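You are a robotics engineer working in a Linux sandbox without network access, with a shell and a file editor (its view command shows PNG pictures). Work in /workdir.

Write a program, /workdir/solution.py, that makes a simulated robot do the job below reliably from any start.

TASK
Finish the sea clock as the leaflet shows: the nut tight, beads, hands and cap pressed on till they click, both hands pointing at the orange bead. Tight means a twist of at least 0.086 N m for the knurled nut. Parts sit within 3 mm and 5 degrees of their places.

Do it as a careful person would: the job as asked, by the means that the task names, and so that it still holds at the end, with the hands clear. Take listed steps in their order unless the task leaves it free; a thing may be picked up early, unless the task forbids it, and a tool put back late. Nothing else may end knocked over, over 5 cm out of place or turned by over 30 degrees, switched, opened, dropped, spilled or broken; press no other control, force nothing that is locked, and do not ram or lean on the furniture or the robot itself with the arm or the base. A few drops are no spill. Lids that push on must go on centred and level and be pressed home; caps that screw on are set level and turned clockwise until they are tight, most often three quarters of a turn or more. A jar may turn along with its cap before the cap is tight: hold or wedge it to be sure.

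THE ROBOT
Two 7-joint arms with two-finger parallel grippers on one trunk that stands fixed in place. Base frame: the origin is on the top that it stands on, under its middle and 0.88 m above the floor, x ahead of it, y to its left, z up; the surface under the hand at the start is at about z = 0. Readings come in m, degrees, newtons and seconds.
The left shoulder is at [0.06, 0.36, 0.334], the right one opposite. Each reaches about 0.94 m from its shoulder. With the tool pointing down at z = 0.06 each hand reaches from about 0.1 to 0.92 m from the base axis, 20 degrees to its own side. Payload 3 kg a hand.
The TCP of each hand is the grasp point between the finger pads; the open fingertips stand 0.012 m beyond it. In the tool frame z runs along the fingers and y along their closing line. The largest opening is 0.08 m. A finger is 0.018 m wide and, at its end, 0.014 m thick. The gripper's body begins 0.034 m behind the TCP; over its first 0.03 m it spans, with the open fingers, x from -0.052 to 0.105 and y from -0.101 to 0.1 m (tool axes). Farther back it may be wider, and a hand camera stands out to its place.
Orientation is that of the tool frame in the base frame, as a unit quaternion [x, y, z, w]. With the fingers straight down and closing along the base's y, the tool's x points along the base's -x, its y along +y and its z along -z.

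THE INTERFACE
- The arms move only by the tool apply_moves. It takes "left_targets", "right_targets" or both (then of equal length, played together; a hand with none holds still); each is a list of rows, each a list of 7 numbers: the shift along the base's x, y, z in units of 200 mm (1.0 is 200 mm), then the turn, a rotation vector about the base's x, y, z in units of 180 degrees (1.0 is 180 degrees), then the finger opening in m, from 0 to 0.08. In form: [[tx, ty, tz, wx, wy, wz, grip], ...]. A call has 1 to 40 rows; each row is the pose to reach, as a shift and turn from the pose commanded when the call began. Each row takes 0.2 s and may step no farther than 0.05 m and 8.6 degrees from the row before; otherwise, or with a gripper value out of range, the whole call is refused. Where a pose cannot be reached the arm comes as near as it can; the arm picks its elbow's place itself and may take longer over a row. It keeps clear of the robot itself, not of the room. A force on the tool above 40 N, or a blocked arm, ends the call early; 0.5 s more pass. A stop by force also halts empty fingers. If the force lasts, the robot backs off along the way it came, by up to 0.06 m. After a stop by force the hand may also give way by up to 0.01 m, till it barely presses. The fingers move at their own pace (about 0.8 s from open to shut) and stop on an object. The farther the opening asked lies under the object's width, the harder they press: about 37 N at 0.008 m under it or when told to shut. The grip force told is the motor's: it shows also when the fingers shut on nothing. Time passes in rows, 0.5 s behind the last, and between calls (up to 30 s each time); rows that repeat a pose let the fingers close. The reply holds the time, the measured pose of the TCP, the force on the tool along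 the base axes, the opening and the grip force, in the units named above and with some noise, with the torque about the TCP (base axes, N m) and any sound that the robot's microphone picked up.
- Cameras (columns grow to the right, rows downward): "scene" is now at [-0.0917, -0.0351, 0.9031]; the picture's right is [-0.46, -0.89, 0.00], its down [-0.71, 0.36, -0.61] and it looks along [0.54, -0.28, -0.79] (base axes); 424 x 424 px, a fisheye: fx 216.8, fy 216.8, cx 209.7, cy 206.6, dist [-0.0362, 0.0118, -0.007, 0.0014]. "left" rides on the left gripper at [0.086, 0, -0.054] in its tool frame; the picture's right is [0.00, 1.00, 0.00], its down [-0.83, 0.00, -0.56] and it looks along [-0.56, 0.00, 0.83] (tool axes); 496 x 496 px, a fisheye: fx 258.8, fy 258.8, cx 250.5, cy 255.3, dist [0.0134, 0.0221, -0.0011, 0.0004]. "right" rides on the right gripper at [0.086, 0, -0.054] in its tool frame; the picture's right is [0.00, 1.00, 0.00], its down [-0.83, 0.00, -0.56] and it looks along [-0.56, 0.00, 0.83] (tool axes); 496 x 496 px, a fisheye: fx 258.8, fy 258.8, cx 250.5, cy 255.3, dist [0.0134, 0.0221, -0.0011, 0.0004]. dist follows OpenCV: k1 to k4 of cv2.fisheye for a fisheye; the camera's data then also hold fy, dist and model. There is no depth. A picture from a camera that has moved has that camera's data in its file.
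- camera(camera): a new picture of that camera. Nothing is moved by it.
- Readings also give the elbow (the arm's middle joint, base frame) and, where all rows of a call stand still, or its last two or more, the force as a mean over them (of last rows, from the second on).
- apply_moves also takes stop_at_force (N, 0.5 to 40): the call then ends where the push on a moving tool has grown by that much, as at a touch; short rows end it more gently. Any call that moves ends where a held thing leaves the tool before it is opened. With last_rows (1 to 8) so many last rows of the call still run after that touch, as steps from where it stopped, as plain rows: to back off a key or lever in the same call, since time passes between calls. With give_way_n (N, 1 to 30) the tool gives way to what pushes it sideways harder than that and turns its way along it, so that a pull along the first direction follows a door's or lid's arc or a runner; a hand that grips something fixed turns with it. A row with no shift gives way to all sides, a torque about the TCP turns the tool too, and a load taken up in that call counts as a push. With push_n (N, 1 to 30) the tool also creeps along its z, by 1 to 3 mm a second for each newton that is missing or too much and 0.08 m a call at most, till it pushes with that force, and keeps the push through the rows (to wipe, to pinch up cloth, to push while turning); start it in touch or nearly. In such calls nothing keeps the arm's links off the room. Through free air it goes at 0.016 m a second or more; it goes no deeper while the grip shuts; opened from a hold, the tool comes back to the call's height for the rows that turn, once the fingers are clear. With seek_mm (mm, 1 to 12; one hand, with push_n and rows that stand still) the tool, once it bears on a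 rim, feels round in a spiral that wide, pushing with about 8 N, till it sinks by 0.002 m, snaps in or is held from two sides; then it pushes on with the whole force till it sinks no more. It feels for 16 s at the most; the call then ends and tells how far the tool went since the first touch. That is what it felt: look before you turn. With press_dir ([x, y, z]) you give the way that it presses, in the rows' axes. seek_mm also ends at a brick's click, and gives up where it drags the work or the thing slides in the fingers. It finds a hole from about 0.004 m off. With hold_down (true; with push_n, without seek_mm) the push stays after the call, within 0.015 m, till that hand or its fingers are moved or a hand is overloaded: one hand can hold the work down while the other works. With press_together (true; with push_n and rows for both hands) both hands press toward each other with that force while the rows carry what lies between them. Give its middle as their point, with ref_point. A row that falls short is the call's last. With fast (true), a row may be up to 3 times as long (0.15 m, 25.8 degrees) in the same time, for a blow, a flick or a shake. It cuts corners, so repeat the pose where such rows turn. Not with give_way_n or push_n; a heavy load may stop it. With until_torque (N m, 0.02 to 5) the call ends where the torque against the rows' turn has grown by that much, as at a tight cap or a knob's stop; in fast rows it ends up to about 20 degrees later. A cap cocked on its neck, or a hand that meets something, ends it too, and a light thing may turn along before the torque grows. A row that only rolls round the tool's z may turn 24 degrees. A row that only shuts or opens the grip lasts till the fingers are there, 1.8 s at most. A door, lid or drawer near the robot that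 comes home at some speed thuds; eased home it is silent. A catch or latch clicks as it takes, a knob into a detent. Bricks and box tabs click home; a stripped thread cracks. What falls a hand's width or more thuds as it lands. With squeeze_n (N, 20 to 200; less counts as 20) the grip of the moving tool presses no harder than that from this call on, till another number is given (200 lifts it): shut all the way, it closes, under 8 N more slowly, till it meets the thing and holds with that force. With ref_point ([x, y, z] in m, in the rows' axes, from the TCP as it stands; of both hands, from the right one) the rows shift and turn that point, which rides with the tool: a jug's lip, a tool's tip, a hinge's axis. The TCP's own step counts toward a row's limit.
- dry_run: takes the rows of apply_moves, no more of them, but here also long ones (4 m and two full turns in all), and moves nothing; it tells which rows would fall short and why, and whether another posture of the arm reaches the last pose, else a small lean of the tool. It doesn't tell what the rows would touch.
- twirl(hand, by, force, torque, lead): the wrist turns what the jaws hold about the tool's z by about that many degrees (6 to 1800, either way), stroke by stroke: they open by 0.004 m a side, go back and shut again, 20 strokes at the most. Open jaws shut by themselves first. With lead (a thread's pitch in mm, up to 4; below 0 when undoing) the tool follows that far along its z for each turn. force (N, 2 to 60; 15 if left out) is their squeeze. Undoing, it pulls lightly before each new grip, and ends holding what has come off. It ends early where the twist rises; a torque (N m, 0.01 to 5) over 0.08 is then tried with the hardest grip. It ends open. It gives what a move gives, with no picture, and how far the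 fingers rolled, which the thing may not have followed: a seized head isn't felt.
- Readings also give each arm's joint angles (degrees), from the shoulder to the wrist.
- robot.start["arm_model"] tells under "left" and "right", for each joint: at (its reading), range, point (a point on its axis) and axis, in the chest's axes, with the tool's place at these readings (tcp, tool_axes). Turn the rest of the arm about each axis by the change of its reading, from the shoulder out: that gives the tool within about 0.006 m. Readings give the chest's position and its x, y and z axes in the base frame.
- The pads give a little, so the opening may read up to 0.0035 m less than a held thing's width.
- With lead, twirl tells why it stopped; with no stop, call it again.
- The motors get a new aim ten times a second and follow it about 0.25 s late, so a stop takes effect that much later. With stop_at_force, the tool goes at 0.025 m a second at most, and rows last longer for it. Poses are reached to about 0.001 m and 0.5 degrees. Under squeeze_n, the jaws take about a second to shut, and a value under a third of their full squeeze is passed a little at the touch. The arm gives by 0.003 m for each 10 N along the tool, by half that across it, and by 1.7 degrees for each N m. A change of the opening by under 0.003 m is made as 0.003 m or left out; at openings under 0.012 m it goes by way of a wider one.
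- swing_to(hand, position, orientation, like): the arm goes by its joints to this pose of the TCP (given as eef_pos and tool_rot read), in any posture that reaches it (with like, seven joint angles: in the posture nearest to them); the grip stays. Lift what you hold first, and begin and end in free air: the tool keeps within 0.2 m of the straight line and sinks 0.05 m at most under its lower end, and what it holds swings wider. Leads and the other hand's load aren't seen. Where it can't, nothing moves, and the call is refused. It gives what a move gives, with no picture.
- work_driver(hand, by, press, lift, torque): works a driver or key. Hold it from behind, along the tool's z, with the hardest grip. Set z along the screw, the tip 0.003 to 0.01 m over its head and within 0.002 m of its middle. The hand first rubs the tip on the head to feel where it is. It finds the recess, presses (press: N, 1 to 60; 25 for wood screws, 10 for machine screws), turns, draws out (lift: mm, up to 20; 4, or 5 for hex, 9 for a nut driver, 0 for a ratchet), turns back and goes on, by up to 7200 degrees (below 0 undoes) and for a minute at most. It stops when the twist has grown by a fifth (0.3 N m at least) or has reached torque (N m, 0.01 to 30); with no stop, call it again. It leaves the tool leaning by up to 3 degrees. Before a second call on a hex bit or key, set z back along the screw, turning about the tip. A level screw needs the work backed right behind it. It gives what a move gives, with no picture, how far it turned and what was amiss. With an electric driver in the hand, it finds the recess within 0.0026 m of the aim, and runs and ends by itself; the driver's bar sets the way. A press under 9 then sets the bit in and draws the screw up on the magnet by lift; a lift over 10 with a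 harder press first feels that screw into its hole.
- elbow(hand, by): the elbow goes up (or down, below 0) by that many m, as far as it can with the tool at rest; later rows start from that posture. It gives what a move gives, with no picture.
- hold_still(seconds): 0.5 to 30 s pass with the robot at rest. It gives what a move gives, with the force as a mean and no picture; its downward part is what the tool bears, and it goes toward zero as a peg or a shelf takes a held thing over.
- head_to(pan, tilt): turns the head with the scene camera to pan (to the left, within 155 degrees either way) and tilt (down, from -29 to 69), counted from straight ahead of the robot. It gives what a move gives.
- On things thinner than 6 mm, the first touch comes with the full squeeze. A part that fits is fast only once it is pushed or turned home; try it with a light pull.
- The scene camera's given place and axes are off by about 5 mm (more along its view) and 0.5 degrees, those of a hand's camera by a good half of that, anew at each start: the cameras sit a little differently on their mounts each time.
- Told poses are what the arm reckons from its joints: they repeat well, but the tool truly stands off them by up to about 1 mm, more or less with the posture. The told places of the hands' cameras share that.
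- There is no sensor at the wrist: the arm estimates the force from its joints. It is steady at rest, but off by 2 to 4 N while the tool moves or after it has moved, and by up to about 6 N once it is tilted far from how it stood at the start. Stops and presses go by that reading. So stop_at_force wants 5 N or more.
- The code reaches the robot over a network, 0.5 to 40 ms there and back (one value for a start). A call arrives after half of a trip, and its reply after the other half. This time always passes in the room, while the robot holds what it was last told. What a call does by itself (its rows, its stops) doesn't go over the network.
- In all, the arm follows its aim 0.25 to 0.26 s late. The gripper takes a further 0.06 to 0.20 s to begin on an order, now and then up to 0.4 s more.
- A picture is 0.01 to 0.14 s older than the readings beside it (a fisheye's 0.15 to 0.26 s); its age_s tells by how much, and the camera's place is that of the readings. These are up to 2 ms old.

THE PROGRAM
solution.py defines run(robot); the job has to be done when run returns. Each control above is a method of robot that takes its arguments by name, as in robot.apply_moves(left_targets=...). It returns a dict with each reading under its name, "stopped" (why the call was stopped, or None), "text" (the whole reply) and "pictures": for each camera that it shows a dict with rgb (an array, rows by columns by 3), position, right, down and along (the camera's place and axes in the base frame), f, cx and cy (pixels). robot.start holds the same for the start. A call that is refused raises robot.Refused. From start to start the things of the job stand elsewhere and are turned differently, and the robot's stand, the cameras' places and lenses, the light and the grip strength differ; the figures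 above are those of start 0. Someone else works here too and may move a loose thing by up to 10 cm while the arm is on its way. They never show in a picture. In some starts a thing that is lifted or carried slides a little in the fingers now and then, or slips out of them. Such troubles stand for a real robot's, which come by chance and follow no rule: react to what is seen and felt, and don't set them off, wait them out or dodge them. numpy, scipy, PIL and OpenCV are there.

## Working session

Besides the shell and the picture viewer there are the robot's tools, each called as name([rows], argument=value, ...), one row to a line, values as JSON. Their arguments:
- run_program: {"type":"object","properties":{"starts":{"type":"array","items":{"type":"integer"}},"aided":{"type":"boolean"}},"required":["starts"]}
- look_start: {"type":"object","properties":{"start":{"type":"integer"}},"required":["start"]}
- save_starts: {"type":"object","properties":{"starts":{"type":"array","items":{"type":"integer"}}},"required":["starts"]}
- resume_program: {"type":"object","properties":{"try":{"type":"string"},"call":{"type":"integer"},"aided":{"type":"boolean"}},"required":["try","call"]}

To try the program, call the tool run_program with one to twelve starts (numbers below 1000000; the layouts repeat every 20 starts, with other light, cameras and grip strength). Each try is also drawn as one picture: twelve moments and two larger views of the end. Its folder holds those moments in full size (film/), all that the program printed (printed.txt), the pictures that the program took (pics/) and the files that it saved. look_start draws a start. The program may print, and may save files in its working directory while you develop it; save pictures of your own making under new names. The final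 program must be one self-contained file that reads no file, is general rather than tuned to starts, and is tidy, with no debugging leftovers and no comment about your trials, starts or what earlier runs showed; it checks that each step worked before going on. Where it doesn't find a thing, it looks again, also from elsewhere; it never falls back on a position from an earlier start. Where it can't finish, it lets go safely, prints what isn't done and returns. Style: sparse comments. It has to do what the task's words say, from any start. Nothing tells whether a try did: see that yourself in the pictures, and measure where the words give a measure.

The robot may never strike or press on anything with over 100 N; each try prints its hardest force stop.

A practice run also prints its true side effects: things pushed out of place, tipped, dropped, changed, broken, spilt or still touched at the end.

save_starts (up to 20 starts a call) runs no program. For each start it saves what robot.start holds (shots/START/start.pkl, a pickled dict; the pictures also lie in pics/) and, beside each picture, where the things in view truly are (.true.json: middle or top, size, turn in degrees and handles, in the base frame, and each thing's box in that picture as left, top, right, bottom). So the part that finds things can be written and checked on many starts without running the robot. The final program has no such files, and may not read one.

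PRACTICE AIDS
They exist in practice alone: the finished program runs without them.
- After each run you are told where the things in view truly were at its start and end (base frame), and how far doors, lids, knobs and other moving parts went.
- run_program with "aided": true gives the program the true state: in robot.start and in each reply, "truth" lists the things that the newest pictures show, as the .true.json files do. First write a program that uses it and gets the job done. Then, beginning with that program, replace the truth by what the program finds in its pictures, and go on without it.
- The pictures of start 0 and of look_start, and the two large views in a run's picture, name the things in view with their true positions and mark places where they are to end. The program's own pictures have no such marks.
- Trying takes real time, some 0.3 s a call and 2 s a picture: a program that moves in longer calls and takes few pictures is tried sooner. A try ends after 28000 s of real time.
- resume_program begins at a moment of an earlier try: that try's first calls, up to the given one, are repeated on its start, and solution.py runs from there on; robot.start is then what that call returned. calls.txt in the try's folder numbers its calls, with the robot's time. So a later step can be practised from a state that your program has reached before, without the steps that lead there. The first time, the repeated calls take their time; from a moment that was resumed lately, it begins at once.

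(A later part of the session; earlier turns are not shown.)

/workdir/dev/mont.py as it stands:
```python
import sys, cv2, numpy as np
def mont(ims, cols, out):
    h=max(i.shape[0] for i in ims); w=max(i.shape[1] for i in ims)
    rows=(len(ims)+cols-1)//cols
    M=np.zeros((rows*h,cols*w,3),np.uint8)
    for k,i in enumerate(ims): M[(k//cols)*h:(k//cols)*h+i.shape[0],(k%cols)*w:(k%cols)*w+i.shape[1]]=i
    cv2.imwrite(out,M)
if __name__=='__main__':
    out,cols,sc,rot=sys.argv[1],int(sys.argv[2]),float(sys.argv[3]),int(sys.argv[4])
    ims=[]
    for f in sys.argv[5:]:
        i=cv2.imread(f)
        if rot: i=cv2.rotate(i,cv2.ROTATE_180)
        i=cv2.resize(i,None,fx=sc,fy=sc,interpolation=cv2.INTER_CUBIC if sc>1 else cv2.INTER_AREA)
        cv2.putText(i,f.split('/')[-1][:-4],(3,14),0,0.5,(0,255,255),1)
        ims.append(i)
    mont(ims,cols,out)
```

View /tmp/a.png

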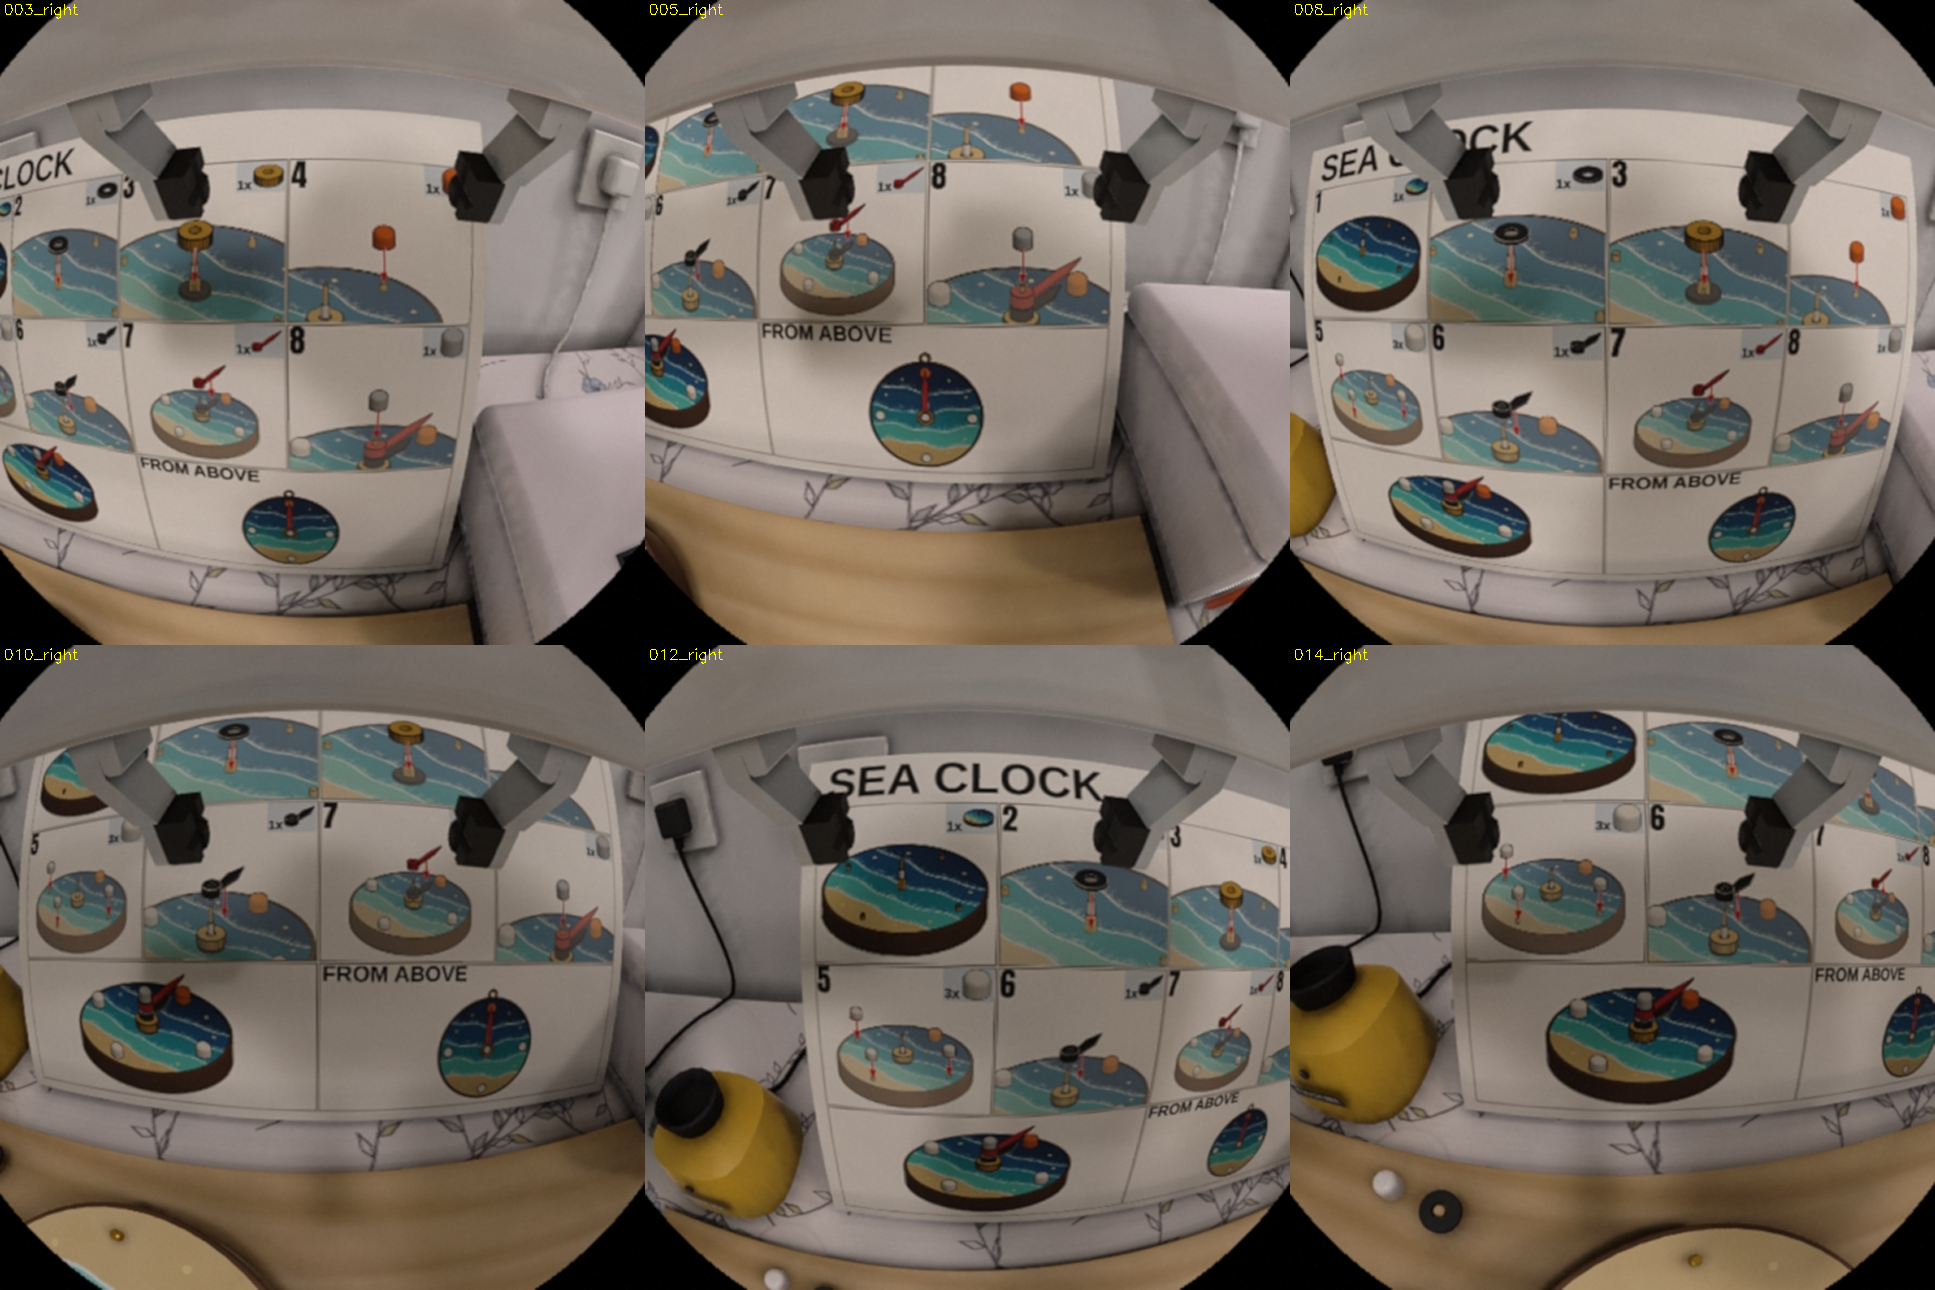

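View /workdir/runs/004_start0/film.png

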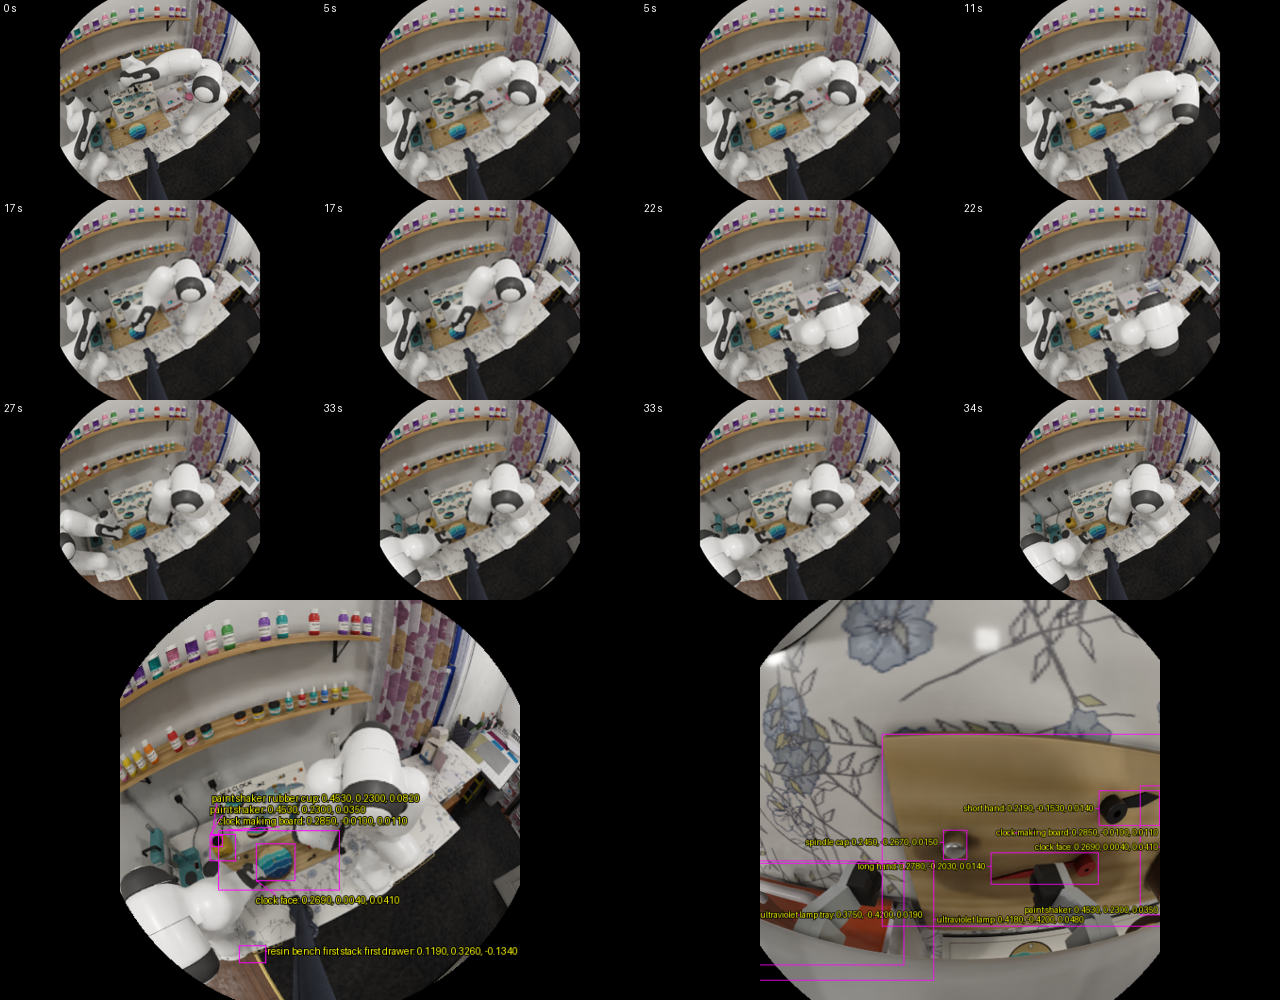

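```bash
cd /workdir; P=runs/004_start0/pics; python3 dev/mont.py /tmp/a.png 3 1.3 1 $P/018_right.png $P/020_right.png $P/025_right.png $P/028_right.png $P/031_right.png $P/033_right.png; python3 dev/mont.py /tmp/b.png 3 1.3 1 $P/022_right.png $P/036_left.png $P/039_left.png $P/041_left.png $P/044_left.png $P/046_left.png
```

```text
(no output)
```

View /tmp/a.png

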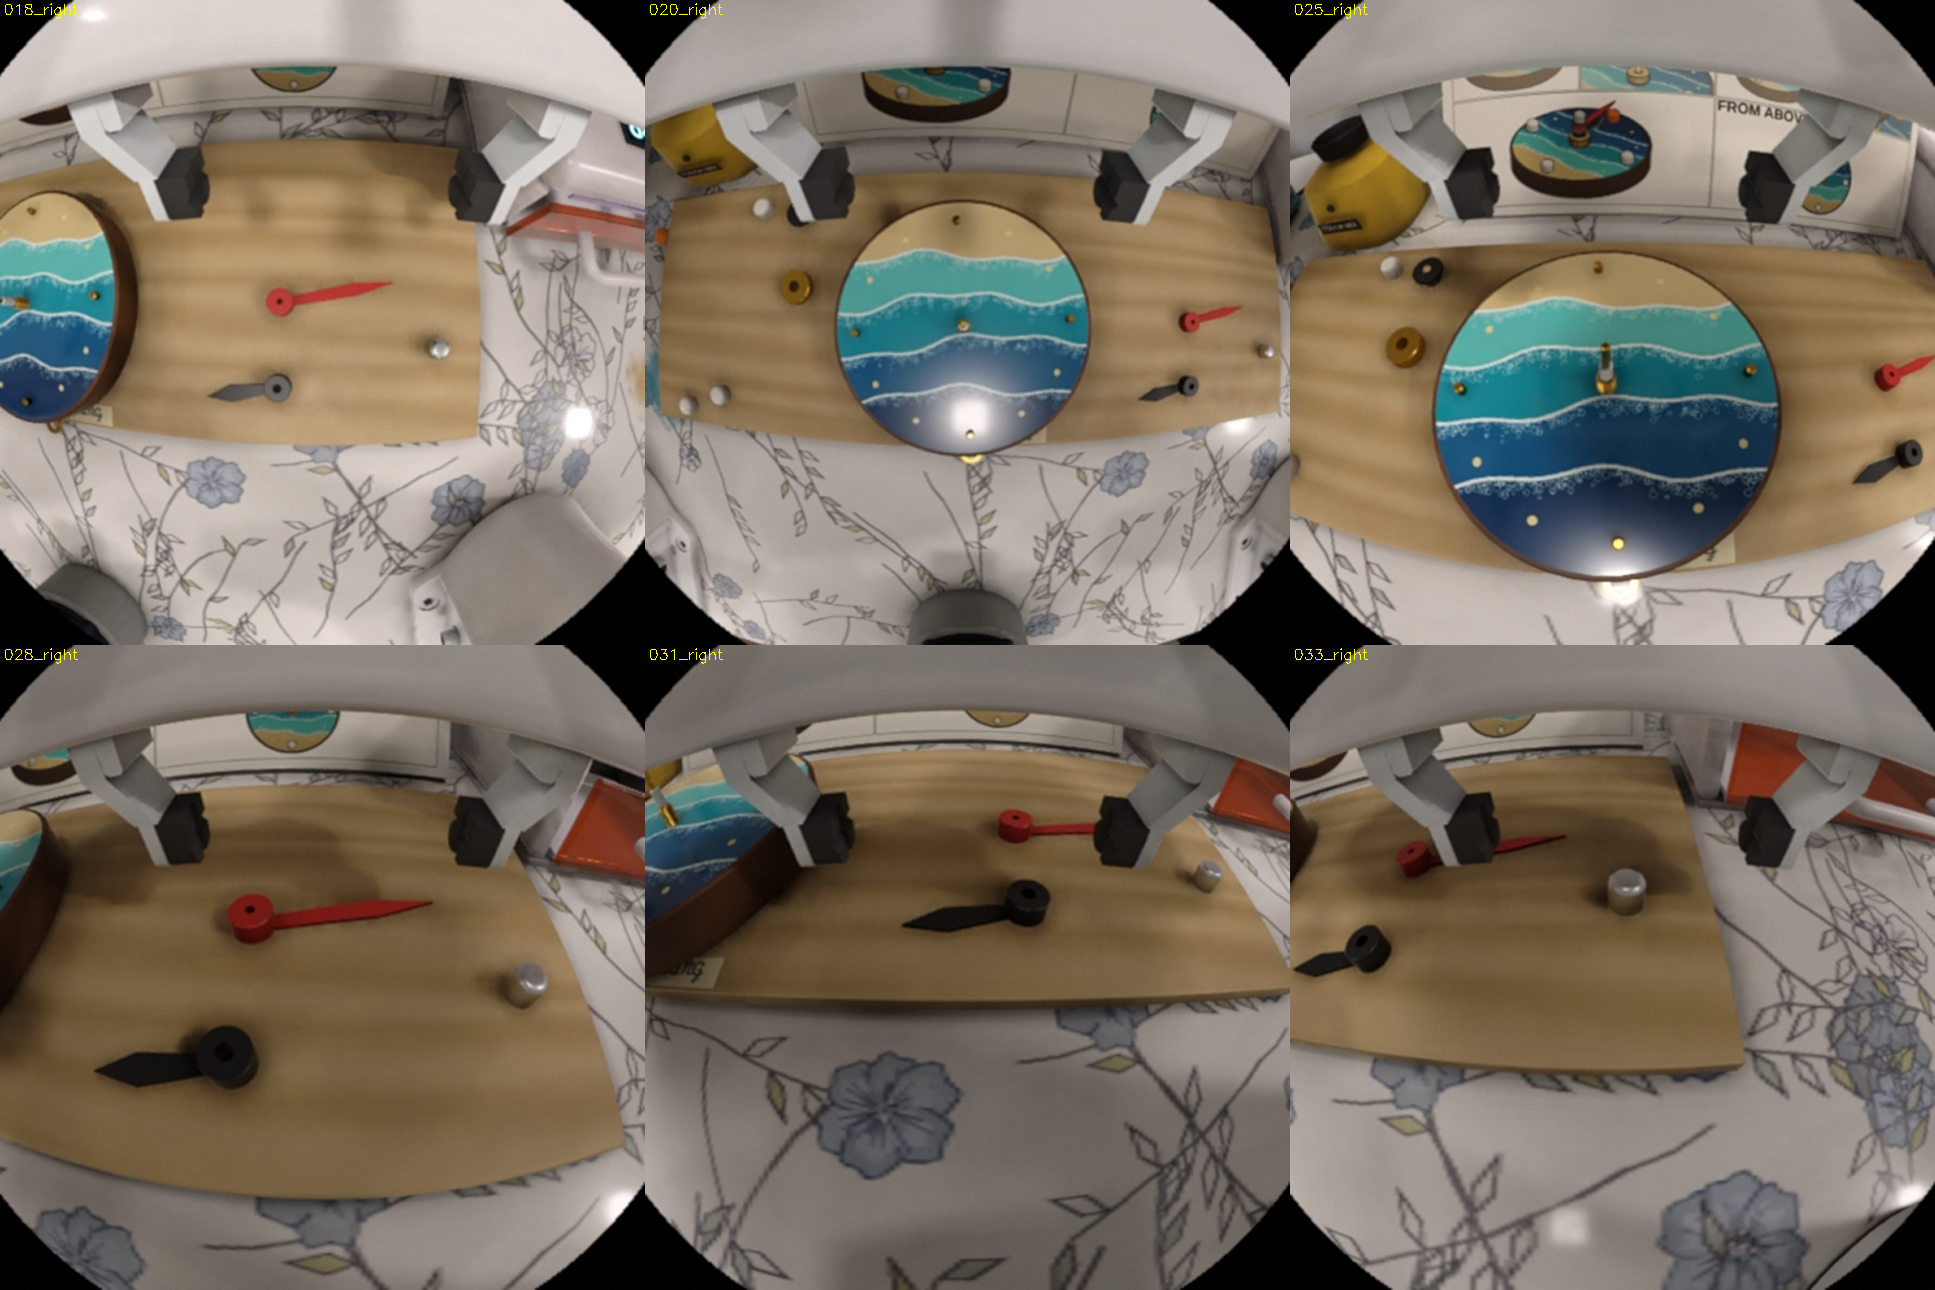

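View /tmp/b.png

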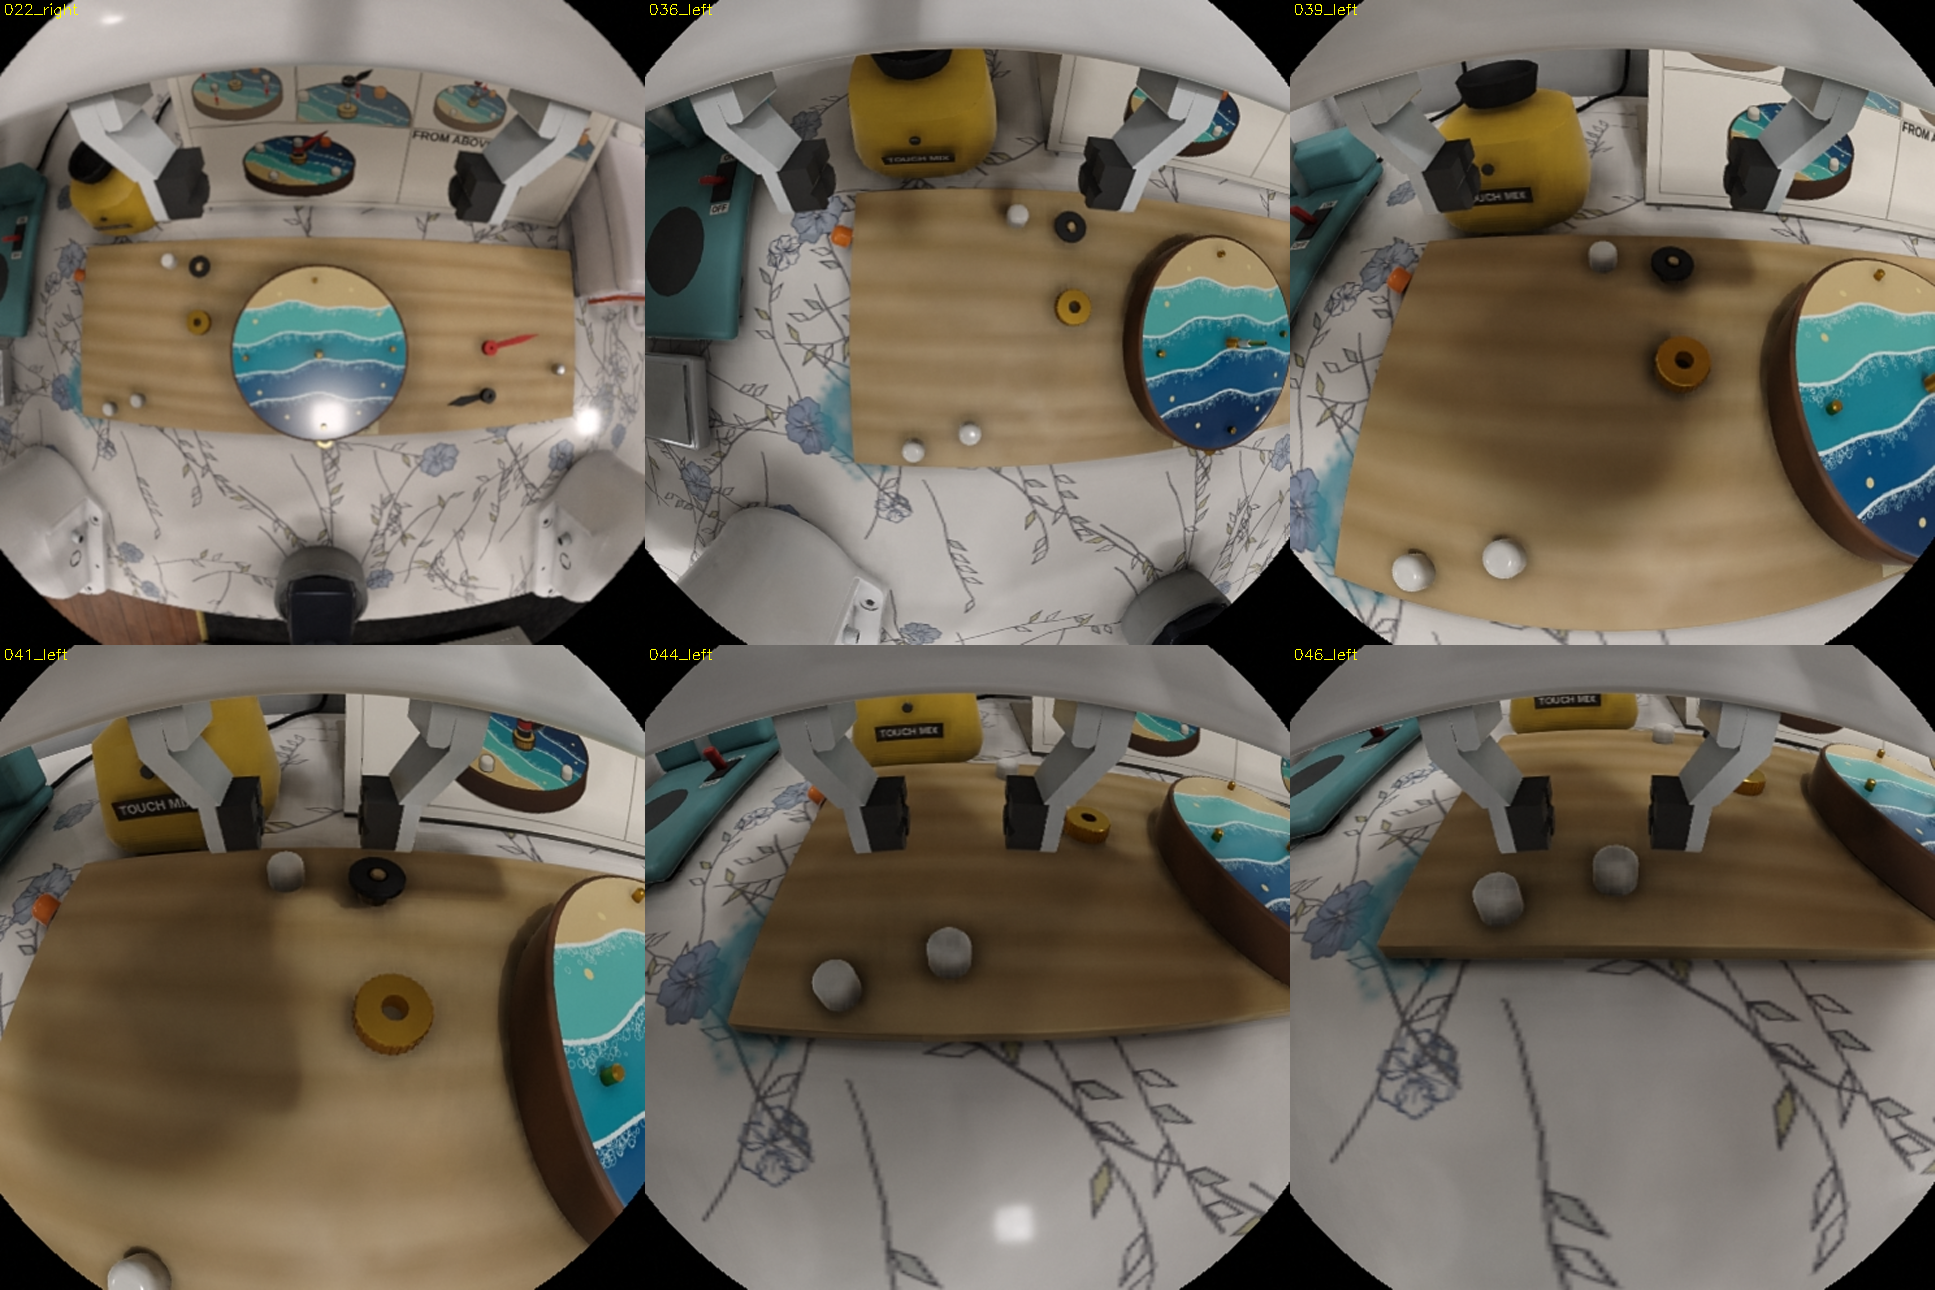

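View /tmp/a.png

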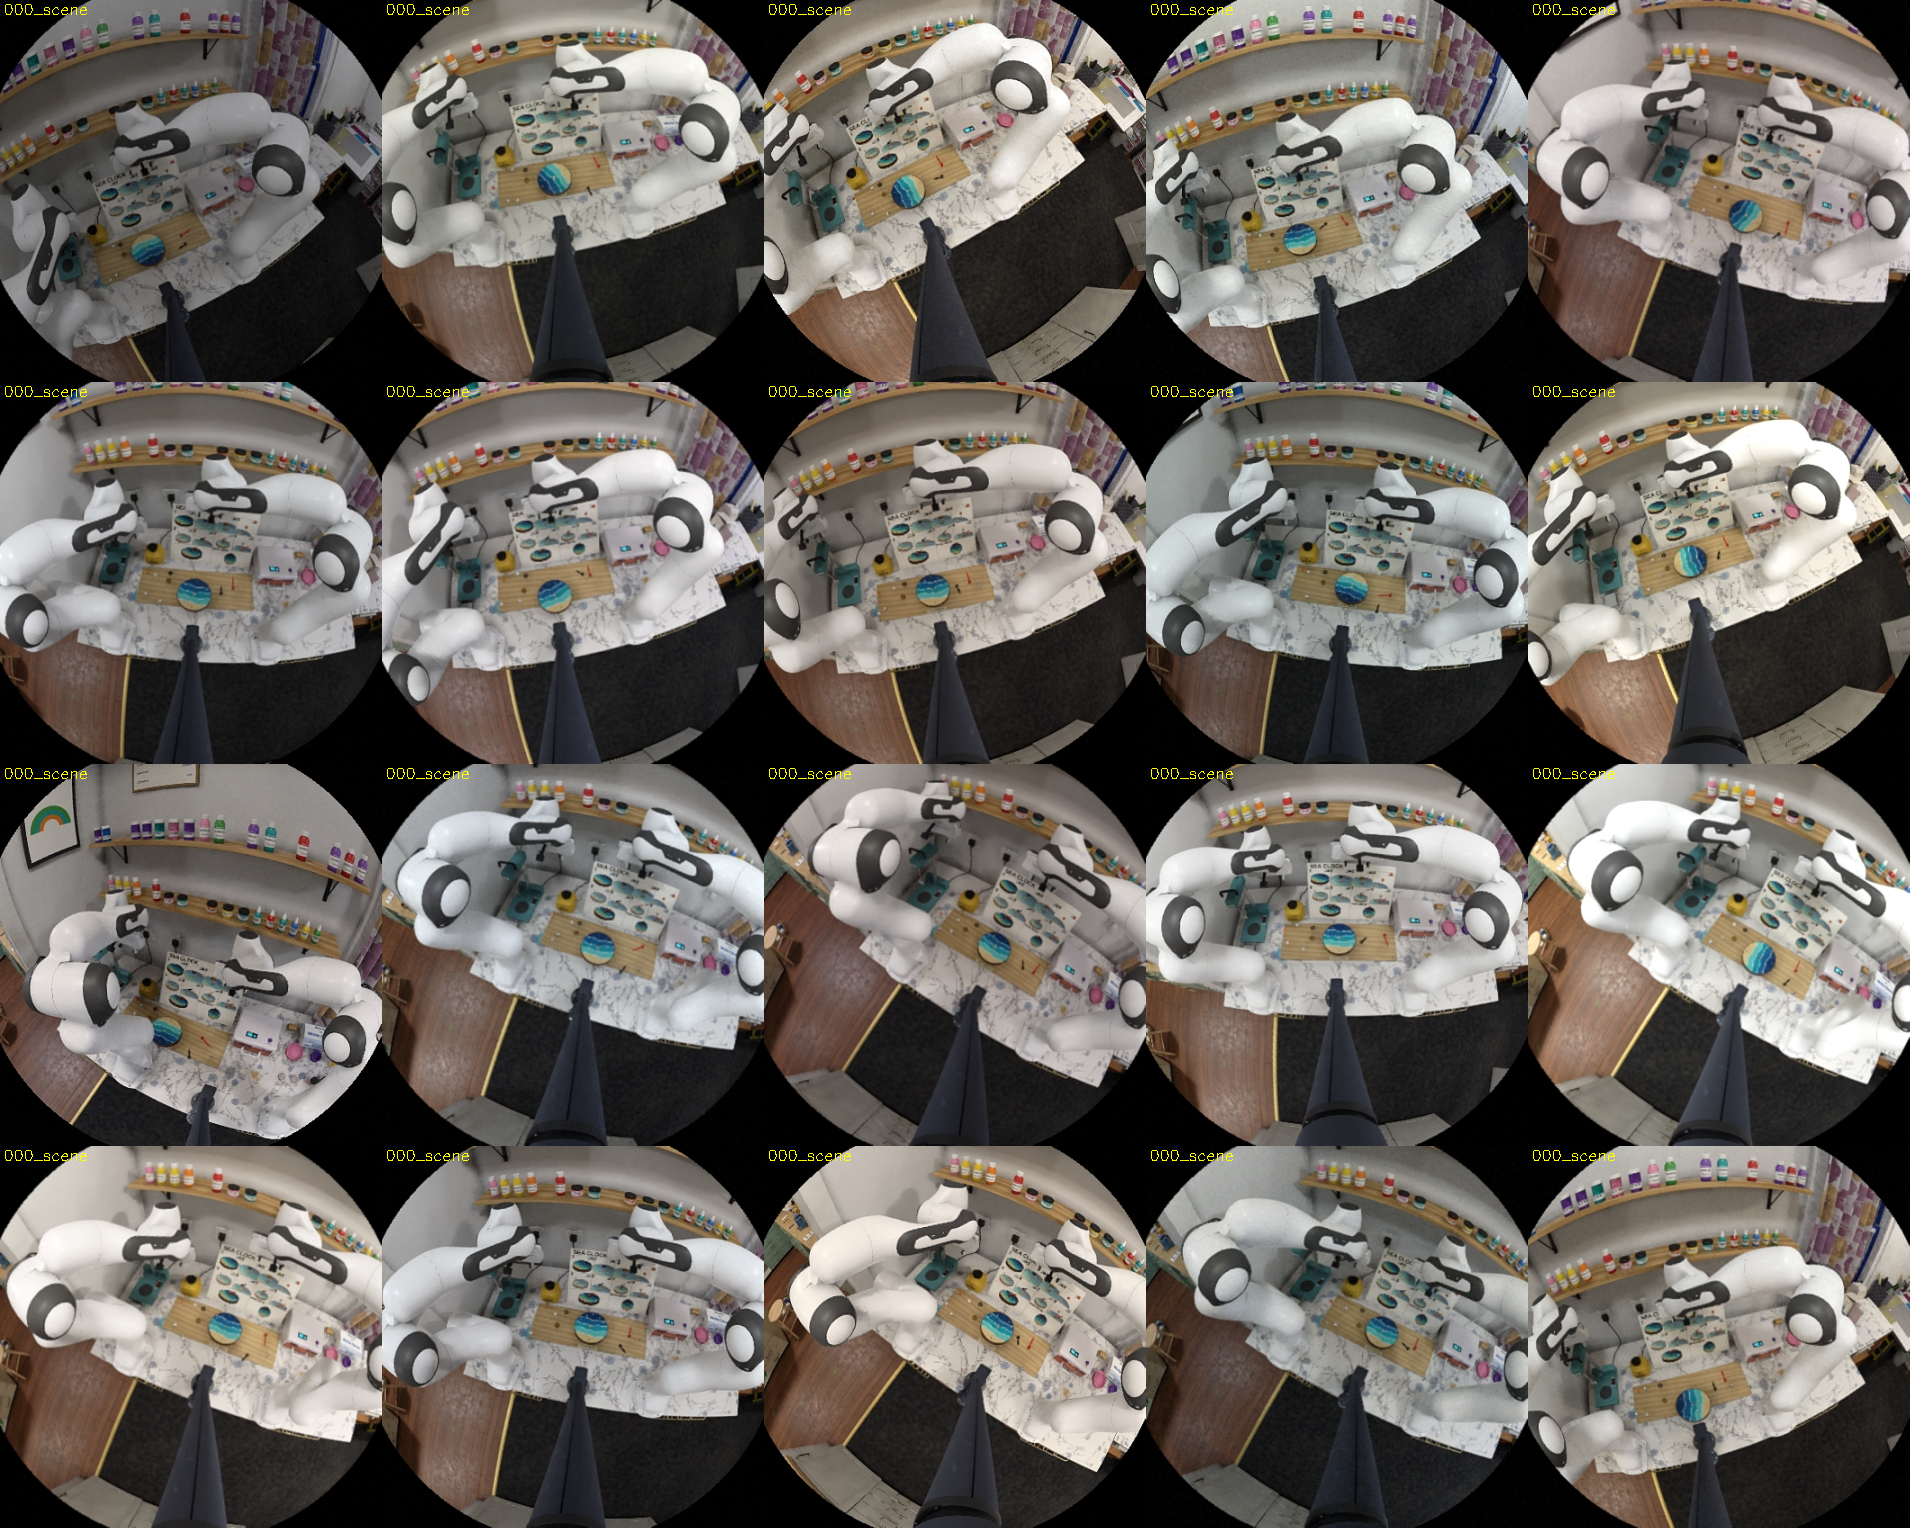

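```bash
cd /workdir && cat > dev/base.py <<'EOF'
import numpy as np, cv2, pickle
from scipy.spatial.transform import Rotation as Rot

DOWN = np.array([[-1., 0, 0], [0, 1, 0], [0, 0, -1]])
def rz(d): return Rot.from_euler('z', d, degrees=True).as_matrix()
def ry(d): return Rot.from_euler('y', d, degrees=True).as_matrix()
def rx(d): return Rot.from_euler('x', d, degrees=True).as_matrix()
def ori(yaw=0, pitch=0): return rz(yaw) @ ry(pitch) @ DOWN

class Bot:
    def __init__(s, robot):
        s.r = robot; s.last = robot.start; s.log = []
        s.grip = {h: min(0.08, robot.start[h + '_grip_width']) for h in ('left', 'right')}
    def pose(s, h):
        return np.array(s.last[h + '_eef_pos']), Rot.from_quat(s.last[h + '_tool_rot']).as_matrix()
    def rows(s, h, p=None, R=None, step=0.04, turn=8.):
        p0, R0 = s.pose(h)
        p = p0 if p is None else np.array(p, float); R = R0 if R is None else R
        w = Rot.from_matrix(R @ R0.T).as_rotvec(degrees=True)
        n = int(max(1, np.ceil(np.linalg.norm(p - p0) / step), np.ceil(np.linalg.norm(w) / turn)))
        return [list((p - p0) * k / n / 0.2) + list(w * k / n / 180) + [s.grip[h]] for k in range(1, n + 1)]
    def move(s, h, p=None, R=None, grip=None, step=0.04, turn=8., hold=0, **kw):
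        if grip is not None: s.grip[h] = grip
        rows = s.rows(h, p, R, step, turn)
        rows += [rows[-1]] * hold
        s.last = s.r.apply_moves(**{h + '_targets': rows}, **kw)
        return s.last
    def pic(s, h, tag=''):
        r = s.r.camera(camera=h)
        v = dict(r['pictures'][h]); v['hand'] = h; v['tag'] = tag; v['truth'] = r.get('truth')
        v['state'] = {k: x for k, x in s.last.items() if k not in ('pictures', 'truth')}
        s.log.append(v)
        return v
    def save(s): pickle.dump(s.log, open('views.pkl', 'wb'))
    def show(s, h, tag=''):
        r = s.last
        keep = [l for l in r['text'].split('\n') if not l.startswith(('left_', 'right_', 'chest', 'head', 'left j', 'right j', 't:'))]
        print(tag, 't', r['t'], r[h + '_eef_pos'], r[h + '_tool_rot'], 'F', r[h + '_force'], 'T', r[h + '_ft_torque'], 'w', r[h + '_grip_width'], r[h + '_gripper_force'], 'stop', r['stopped'], keep)
def things(r, name): 
    t = r['truth']; t = t['things'] if isinstance(t, dict) else t
    return [x for x in t if x['name'] == name]
EOF
cat > dev/ex2.py <<'EOF'
def run(robot):
    b = Bot(robot)
    c = np.array(things(robot.start, 'clock face')[0]['centre']); c[2] = 0
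    for h, s in (('right', -1), ('left', 1)):
        p, _ = b.pose(h)
        b.move(h, [0.30, p[1], 0.3])
        for d, yaw, pitch in (((0.03, 0, 0.2), 0, 30), ((0.03, 0, 0.15), 0, 0), ((0.0, 0, 0.1), 0, 0), ((0.05, 0.05, 0.1), 0, 0), ((0.05, -0.05, 0.1), 0, 0), ((-0.05, 0, 0.1), 0, 0),
                              ((0.0, 0, 0.1), 45 * s, 0), ((0.0, 0, 0.1), 90 * s, 0), ((0.0, 0, 0.1), 0, 0),((0.0, 0, 0.1), -45 * s, 0), ((0.0, 0, 0.1), -90 * s, 0), ((0.0, 0, 0.1), -135 * s, 0), ((0.0, 0, 0.1), -179 * s, 0),
                              ((0.0, 0, 0.1), -90 * s, 25), ((0.0, 0, 0.1), 0, 30), ((0.03, 0, 0.12), 0, -20)):
            b.move(h, c + d, ori(yaw, pitch), hold=2); b.show(h, str((d, yaw, pitch))); print(b.last[h + '_joint angles']); b.pic(h)
        b.move(h, c + [0, 0, 0.12], ori(), hold=2)
        for g in (0.05, 0.03, 0.015, 0.0):
            b.move(h, grip=g, hold=4); b.show(h); b.pic(h, 'grip')
        b.move(h, c + [0, 0, 0.2], ori(), grip=0.08)
        for P in ([0.19, 0.286, 0.02], [0.173, -0.284, 0.014], [0.17, 0.225, 0.014], [0.19, 0.33, 0.045], [0.317, 0.365, 0.014], [0.171, 0.57, 0.014]):
            for yaw in (0, 90, -90, 170):
                r = robot.dry_run(**{h + '_targets': b.rows(h, P, ori(yaw), 0.2, 30)})
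                print(h, P, yaw, {k: v for k, v in r.items() if k != 'pictures' and k != 'truth'})
        b.move(h, [0.3, 0.2 * s, 0.3], ori())
        b.move(h, [0.22, 0.5 * s, 0.45], ori()); b.show(h, 'park'); print(b.last[h + '_joint angles'], b.last[h + '_elbow'])
    b.save()
EOF
cat dev/base.py dev/ex2.py > solution.py
```

```text
(no output)
```

run_program(starts=[0], aided=true)

```text
start 0: the program ran to its end; ended at 101 s after 138 calls; force stops 0; side effects: none; picture: runs/005_start0/film.png
truly, at the start (base frame, m): clock face middle [0.269, 0.004, 0.041], turned 94.0 degrees; washer middle [0.353, 0.125, 0.019], turned -90.0 degrees; knurled nut middle [0.297, 0.125, 0.014], turned -90.0 degrees; short hand middle [0.219, -0.153, 0.014], turned 10.0 degrees; long hand middle [0.278, -0.203, 0.014], turned -169.0 degrees; spindle cap middle [0.245, -0.267, 0.015], turned -25.0 degrees; orange hour bead middle [0.351, 0.289, 0.009], turned 3.0 degrees; white hour bead middle [0.361, 0.162, 0.015], turned 25.0 degrees; white hour bead middle [0.2, 0.234, 0.015], turned 41.0 degrees; white hour bead middle [0.213, 0.196, 0.015], turned 82.0 degrees; resin stirrer head middle [0.396, 0.45, 0.299], slid to 0.0 (shut 0.0, open 0.11); resin stirrer paddle middle [0.348, 0.45, 0.184], turned to 0.0 degrees (shut 0.0, open 360.0); sea clock leaflet middle [0.515, -0.078, 0.133], turned -91.0 degrees; paint shaker rubber cup middle [0.453, 0.23, 0.082], slid to -0.0 (shut 0.0, open 0.004); ink bottle middle [0.567, -0.252, 0.578], turned -100.0 degrees; ink bottle middle [0.569, -0.303, 0.578], turned -58.0 degrees
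truly, at the end (base frame, m): clock face middle [0.269, 0.004, 0.041], turned 94.0 degrees; washer middle [0.353, 0.125, 0.019], turned -90.0 degrees; knurled nut middle [0.297, 0.125, 0.014], turned -90.0 degrees; short hand middle [0.219, -0.153, 0.014], turned 10.0 degrees; long hand middle [0.278, -0.203, 0.014], turned -169.0 degrees; spindle cap middle [0.245, -0.267, 0.015], turned -25.0 degrees; orange hour bead middle [0.351, 0.289, 0.009], turned 3.0 degrees; white hour bead middle [0.361, 0.162, 0.015], turned 25.0 degrees; white hour bead middle [0.2, 0.234, 0.015], turned 41.0 degrees; white hour bead middle [0.213, 0.196, 0.015], turned 82.0 degrees; clock making board middle [0.285, -0.01, 0.011], turned -90.0 degrees; paint shaker rubber cup middle [0.453, 0.23, 0.082], slid to -0.0 (shut 0.0, open 0.004); paint shaker middle [0.453, 0.23, 0.035], turned -90.0 degrees; sea clock leaflet middle [0.515, -0.078, 0.133], turned -91.0 degrees; ink bottle middle [0.567, -0.493, 0.578], turned -91.0 degrees; ink bottle middle [0.567, -0.445, 0.578], turned -112.0 degrees
truly, parts that move: resin stirrer head slides from 0 (shut) to 110 (open) mm: 0 at the start, 0 to 0 on the way, 0 at the end; resin stirrer paddle turns from 0 (shut) to 360 (open) degrees: 0 at the start, 0 to 0 on the way, 0 at the end; paint shaker rubber cup slides from 0 (shut) to 4 (open) mm: -0 at the start, -0 to -0 on the way, -0 at the end; resin stirrer power switch turns from 0 (shut) to 40 (open) degrees: -0 at the start, -0 to -0 on the way, -0 at the end
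row is in reach', 'every row is in reach': ''}
left [0.317, 0.365, 0.014] -90 {'stopped': None, 'text': 'every row is in reach', 'every row is in reach': ''}
left [0.317, 0.365, 0.014] 170 {'stopped': None, 'text': 'every row is in reach', 'every row is in reach': ''}
left [0.171, 0.57, 0.014] 0 {'stopped': None, 'text': 'left hand would fall short: row 2, 3, 4 (row 2: joint 4 at its end (1 is at the shoulder); short by 0.12 m and 0.0 degrees; another posture of the arm reaches the last pose)', 'left hand would fall short': 'row 2, 3, 4 (row 2: joint 4 at its end (1 is at the shoulder); short by 0.12 m and 0.0 degrees; another posture of the arm reaches the last pose)'}
left [0.171, 0.57, 0.014] 90 {'stopped': None, 'text': 'left hand would fall short: row 2, 3, 4 (row 2: joint 4 at its end (1 is at the shoulder); short by 0.12 m and 18.0 degrees; another posture of the arm reaches the last pose)', 'left hand would fall short': 'row 2, 3, 4 (row 2: joint 4 at its end (1 is at the shoulder); short by 0.12 m and 18.0 degrees; another posture of the arm reaches the last pose)'}
left [0.171, 0.57, 0.014] -90 {'stopped': None, 'text': 'left hand would fall short: row 2, 3, 4 (row 2: joint 4 at its end (1 is at the shoulder); short by 0.12 m and 18.0 degrees; another posture of the arm reaches the last pose)', 'left hand would fall short': 'row 2, 3, 4 (row 2: joint 4 at its end (1 is at the shoulder); short by 0.12 m and 18.0 degrees; another posture of the arm reaches the last pose)'}
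left [0.171, 0.57, 0.014] 170 {'stopped': None, 'text': 'left hand would fall short: row 2, 3, 4, 5, 6 (row 2: joint 4 at its end (1 is at the shoulder); short by 0.021 m and 6.0 degrees; another posture of the arm reaches the last pose)', 'left hand would fall short': 'row 2, 3, 4, 5, 6 (row 2: joint 4 at its end (1 is at the shoulder); short by 0.021 m and 6.0 degrees; another posture of the arm reaches the last pose)'}
park t 101.0 [0.28, 0.0889, 0.2437] [0.009, 1.0, 0.0, 0.003] F [0.1, -2.6, -0.5] T [0.14, 0.13, 0.07] w 0.0799 0.1 stop stopped in row 1 (left hand): the arm was blocked (forearm on something outside); the commanded pose is now the measured one ['the left forearm leant on something, up to 24 N', 'hardest press of base, trunk or arm so far: 113 N', 'stops so far: 2', 'stopped in row 1 (left hand): the arm was blocked (forearm on something outside); the commanded pose is now the measured one']
[98.1, -40.9, -49.5, 159.0, -37.2, 56.3, 78.3] [0.146, 0.5159, 0.6079]
```

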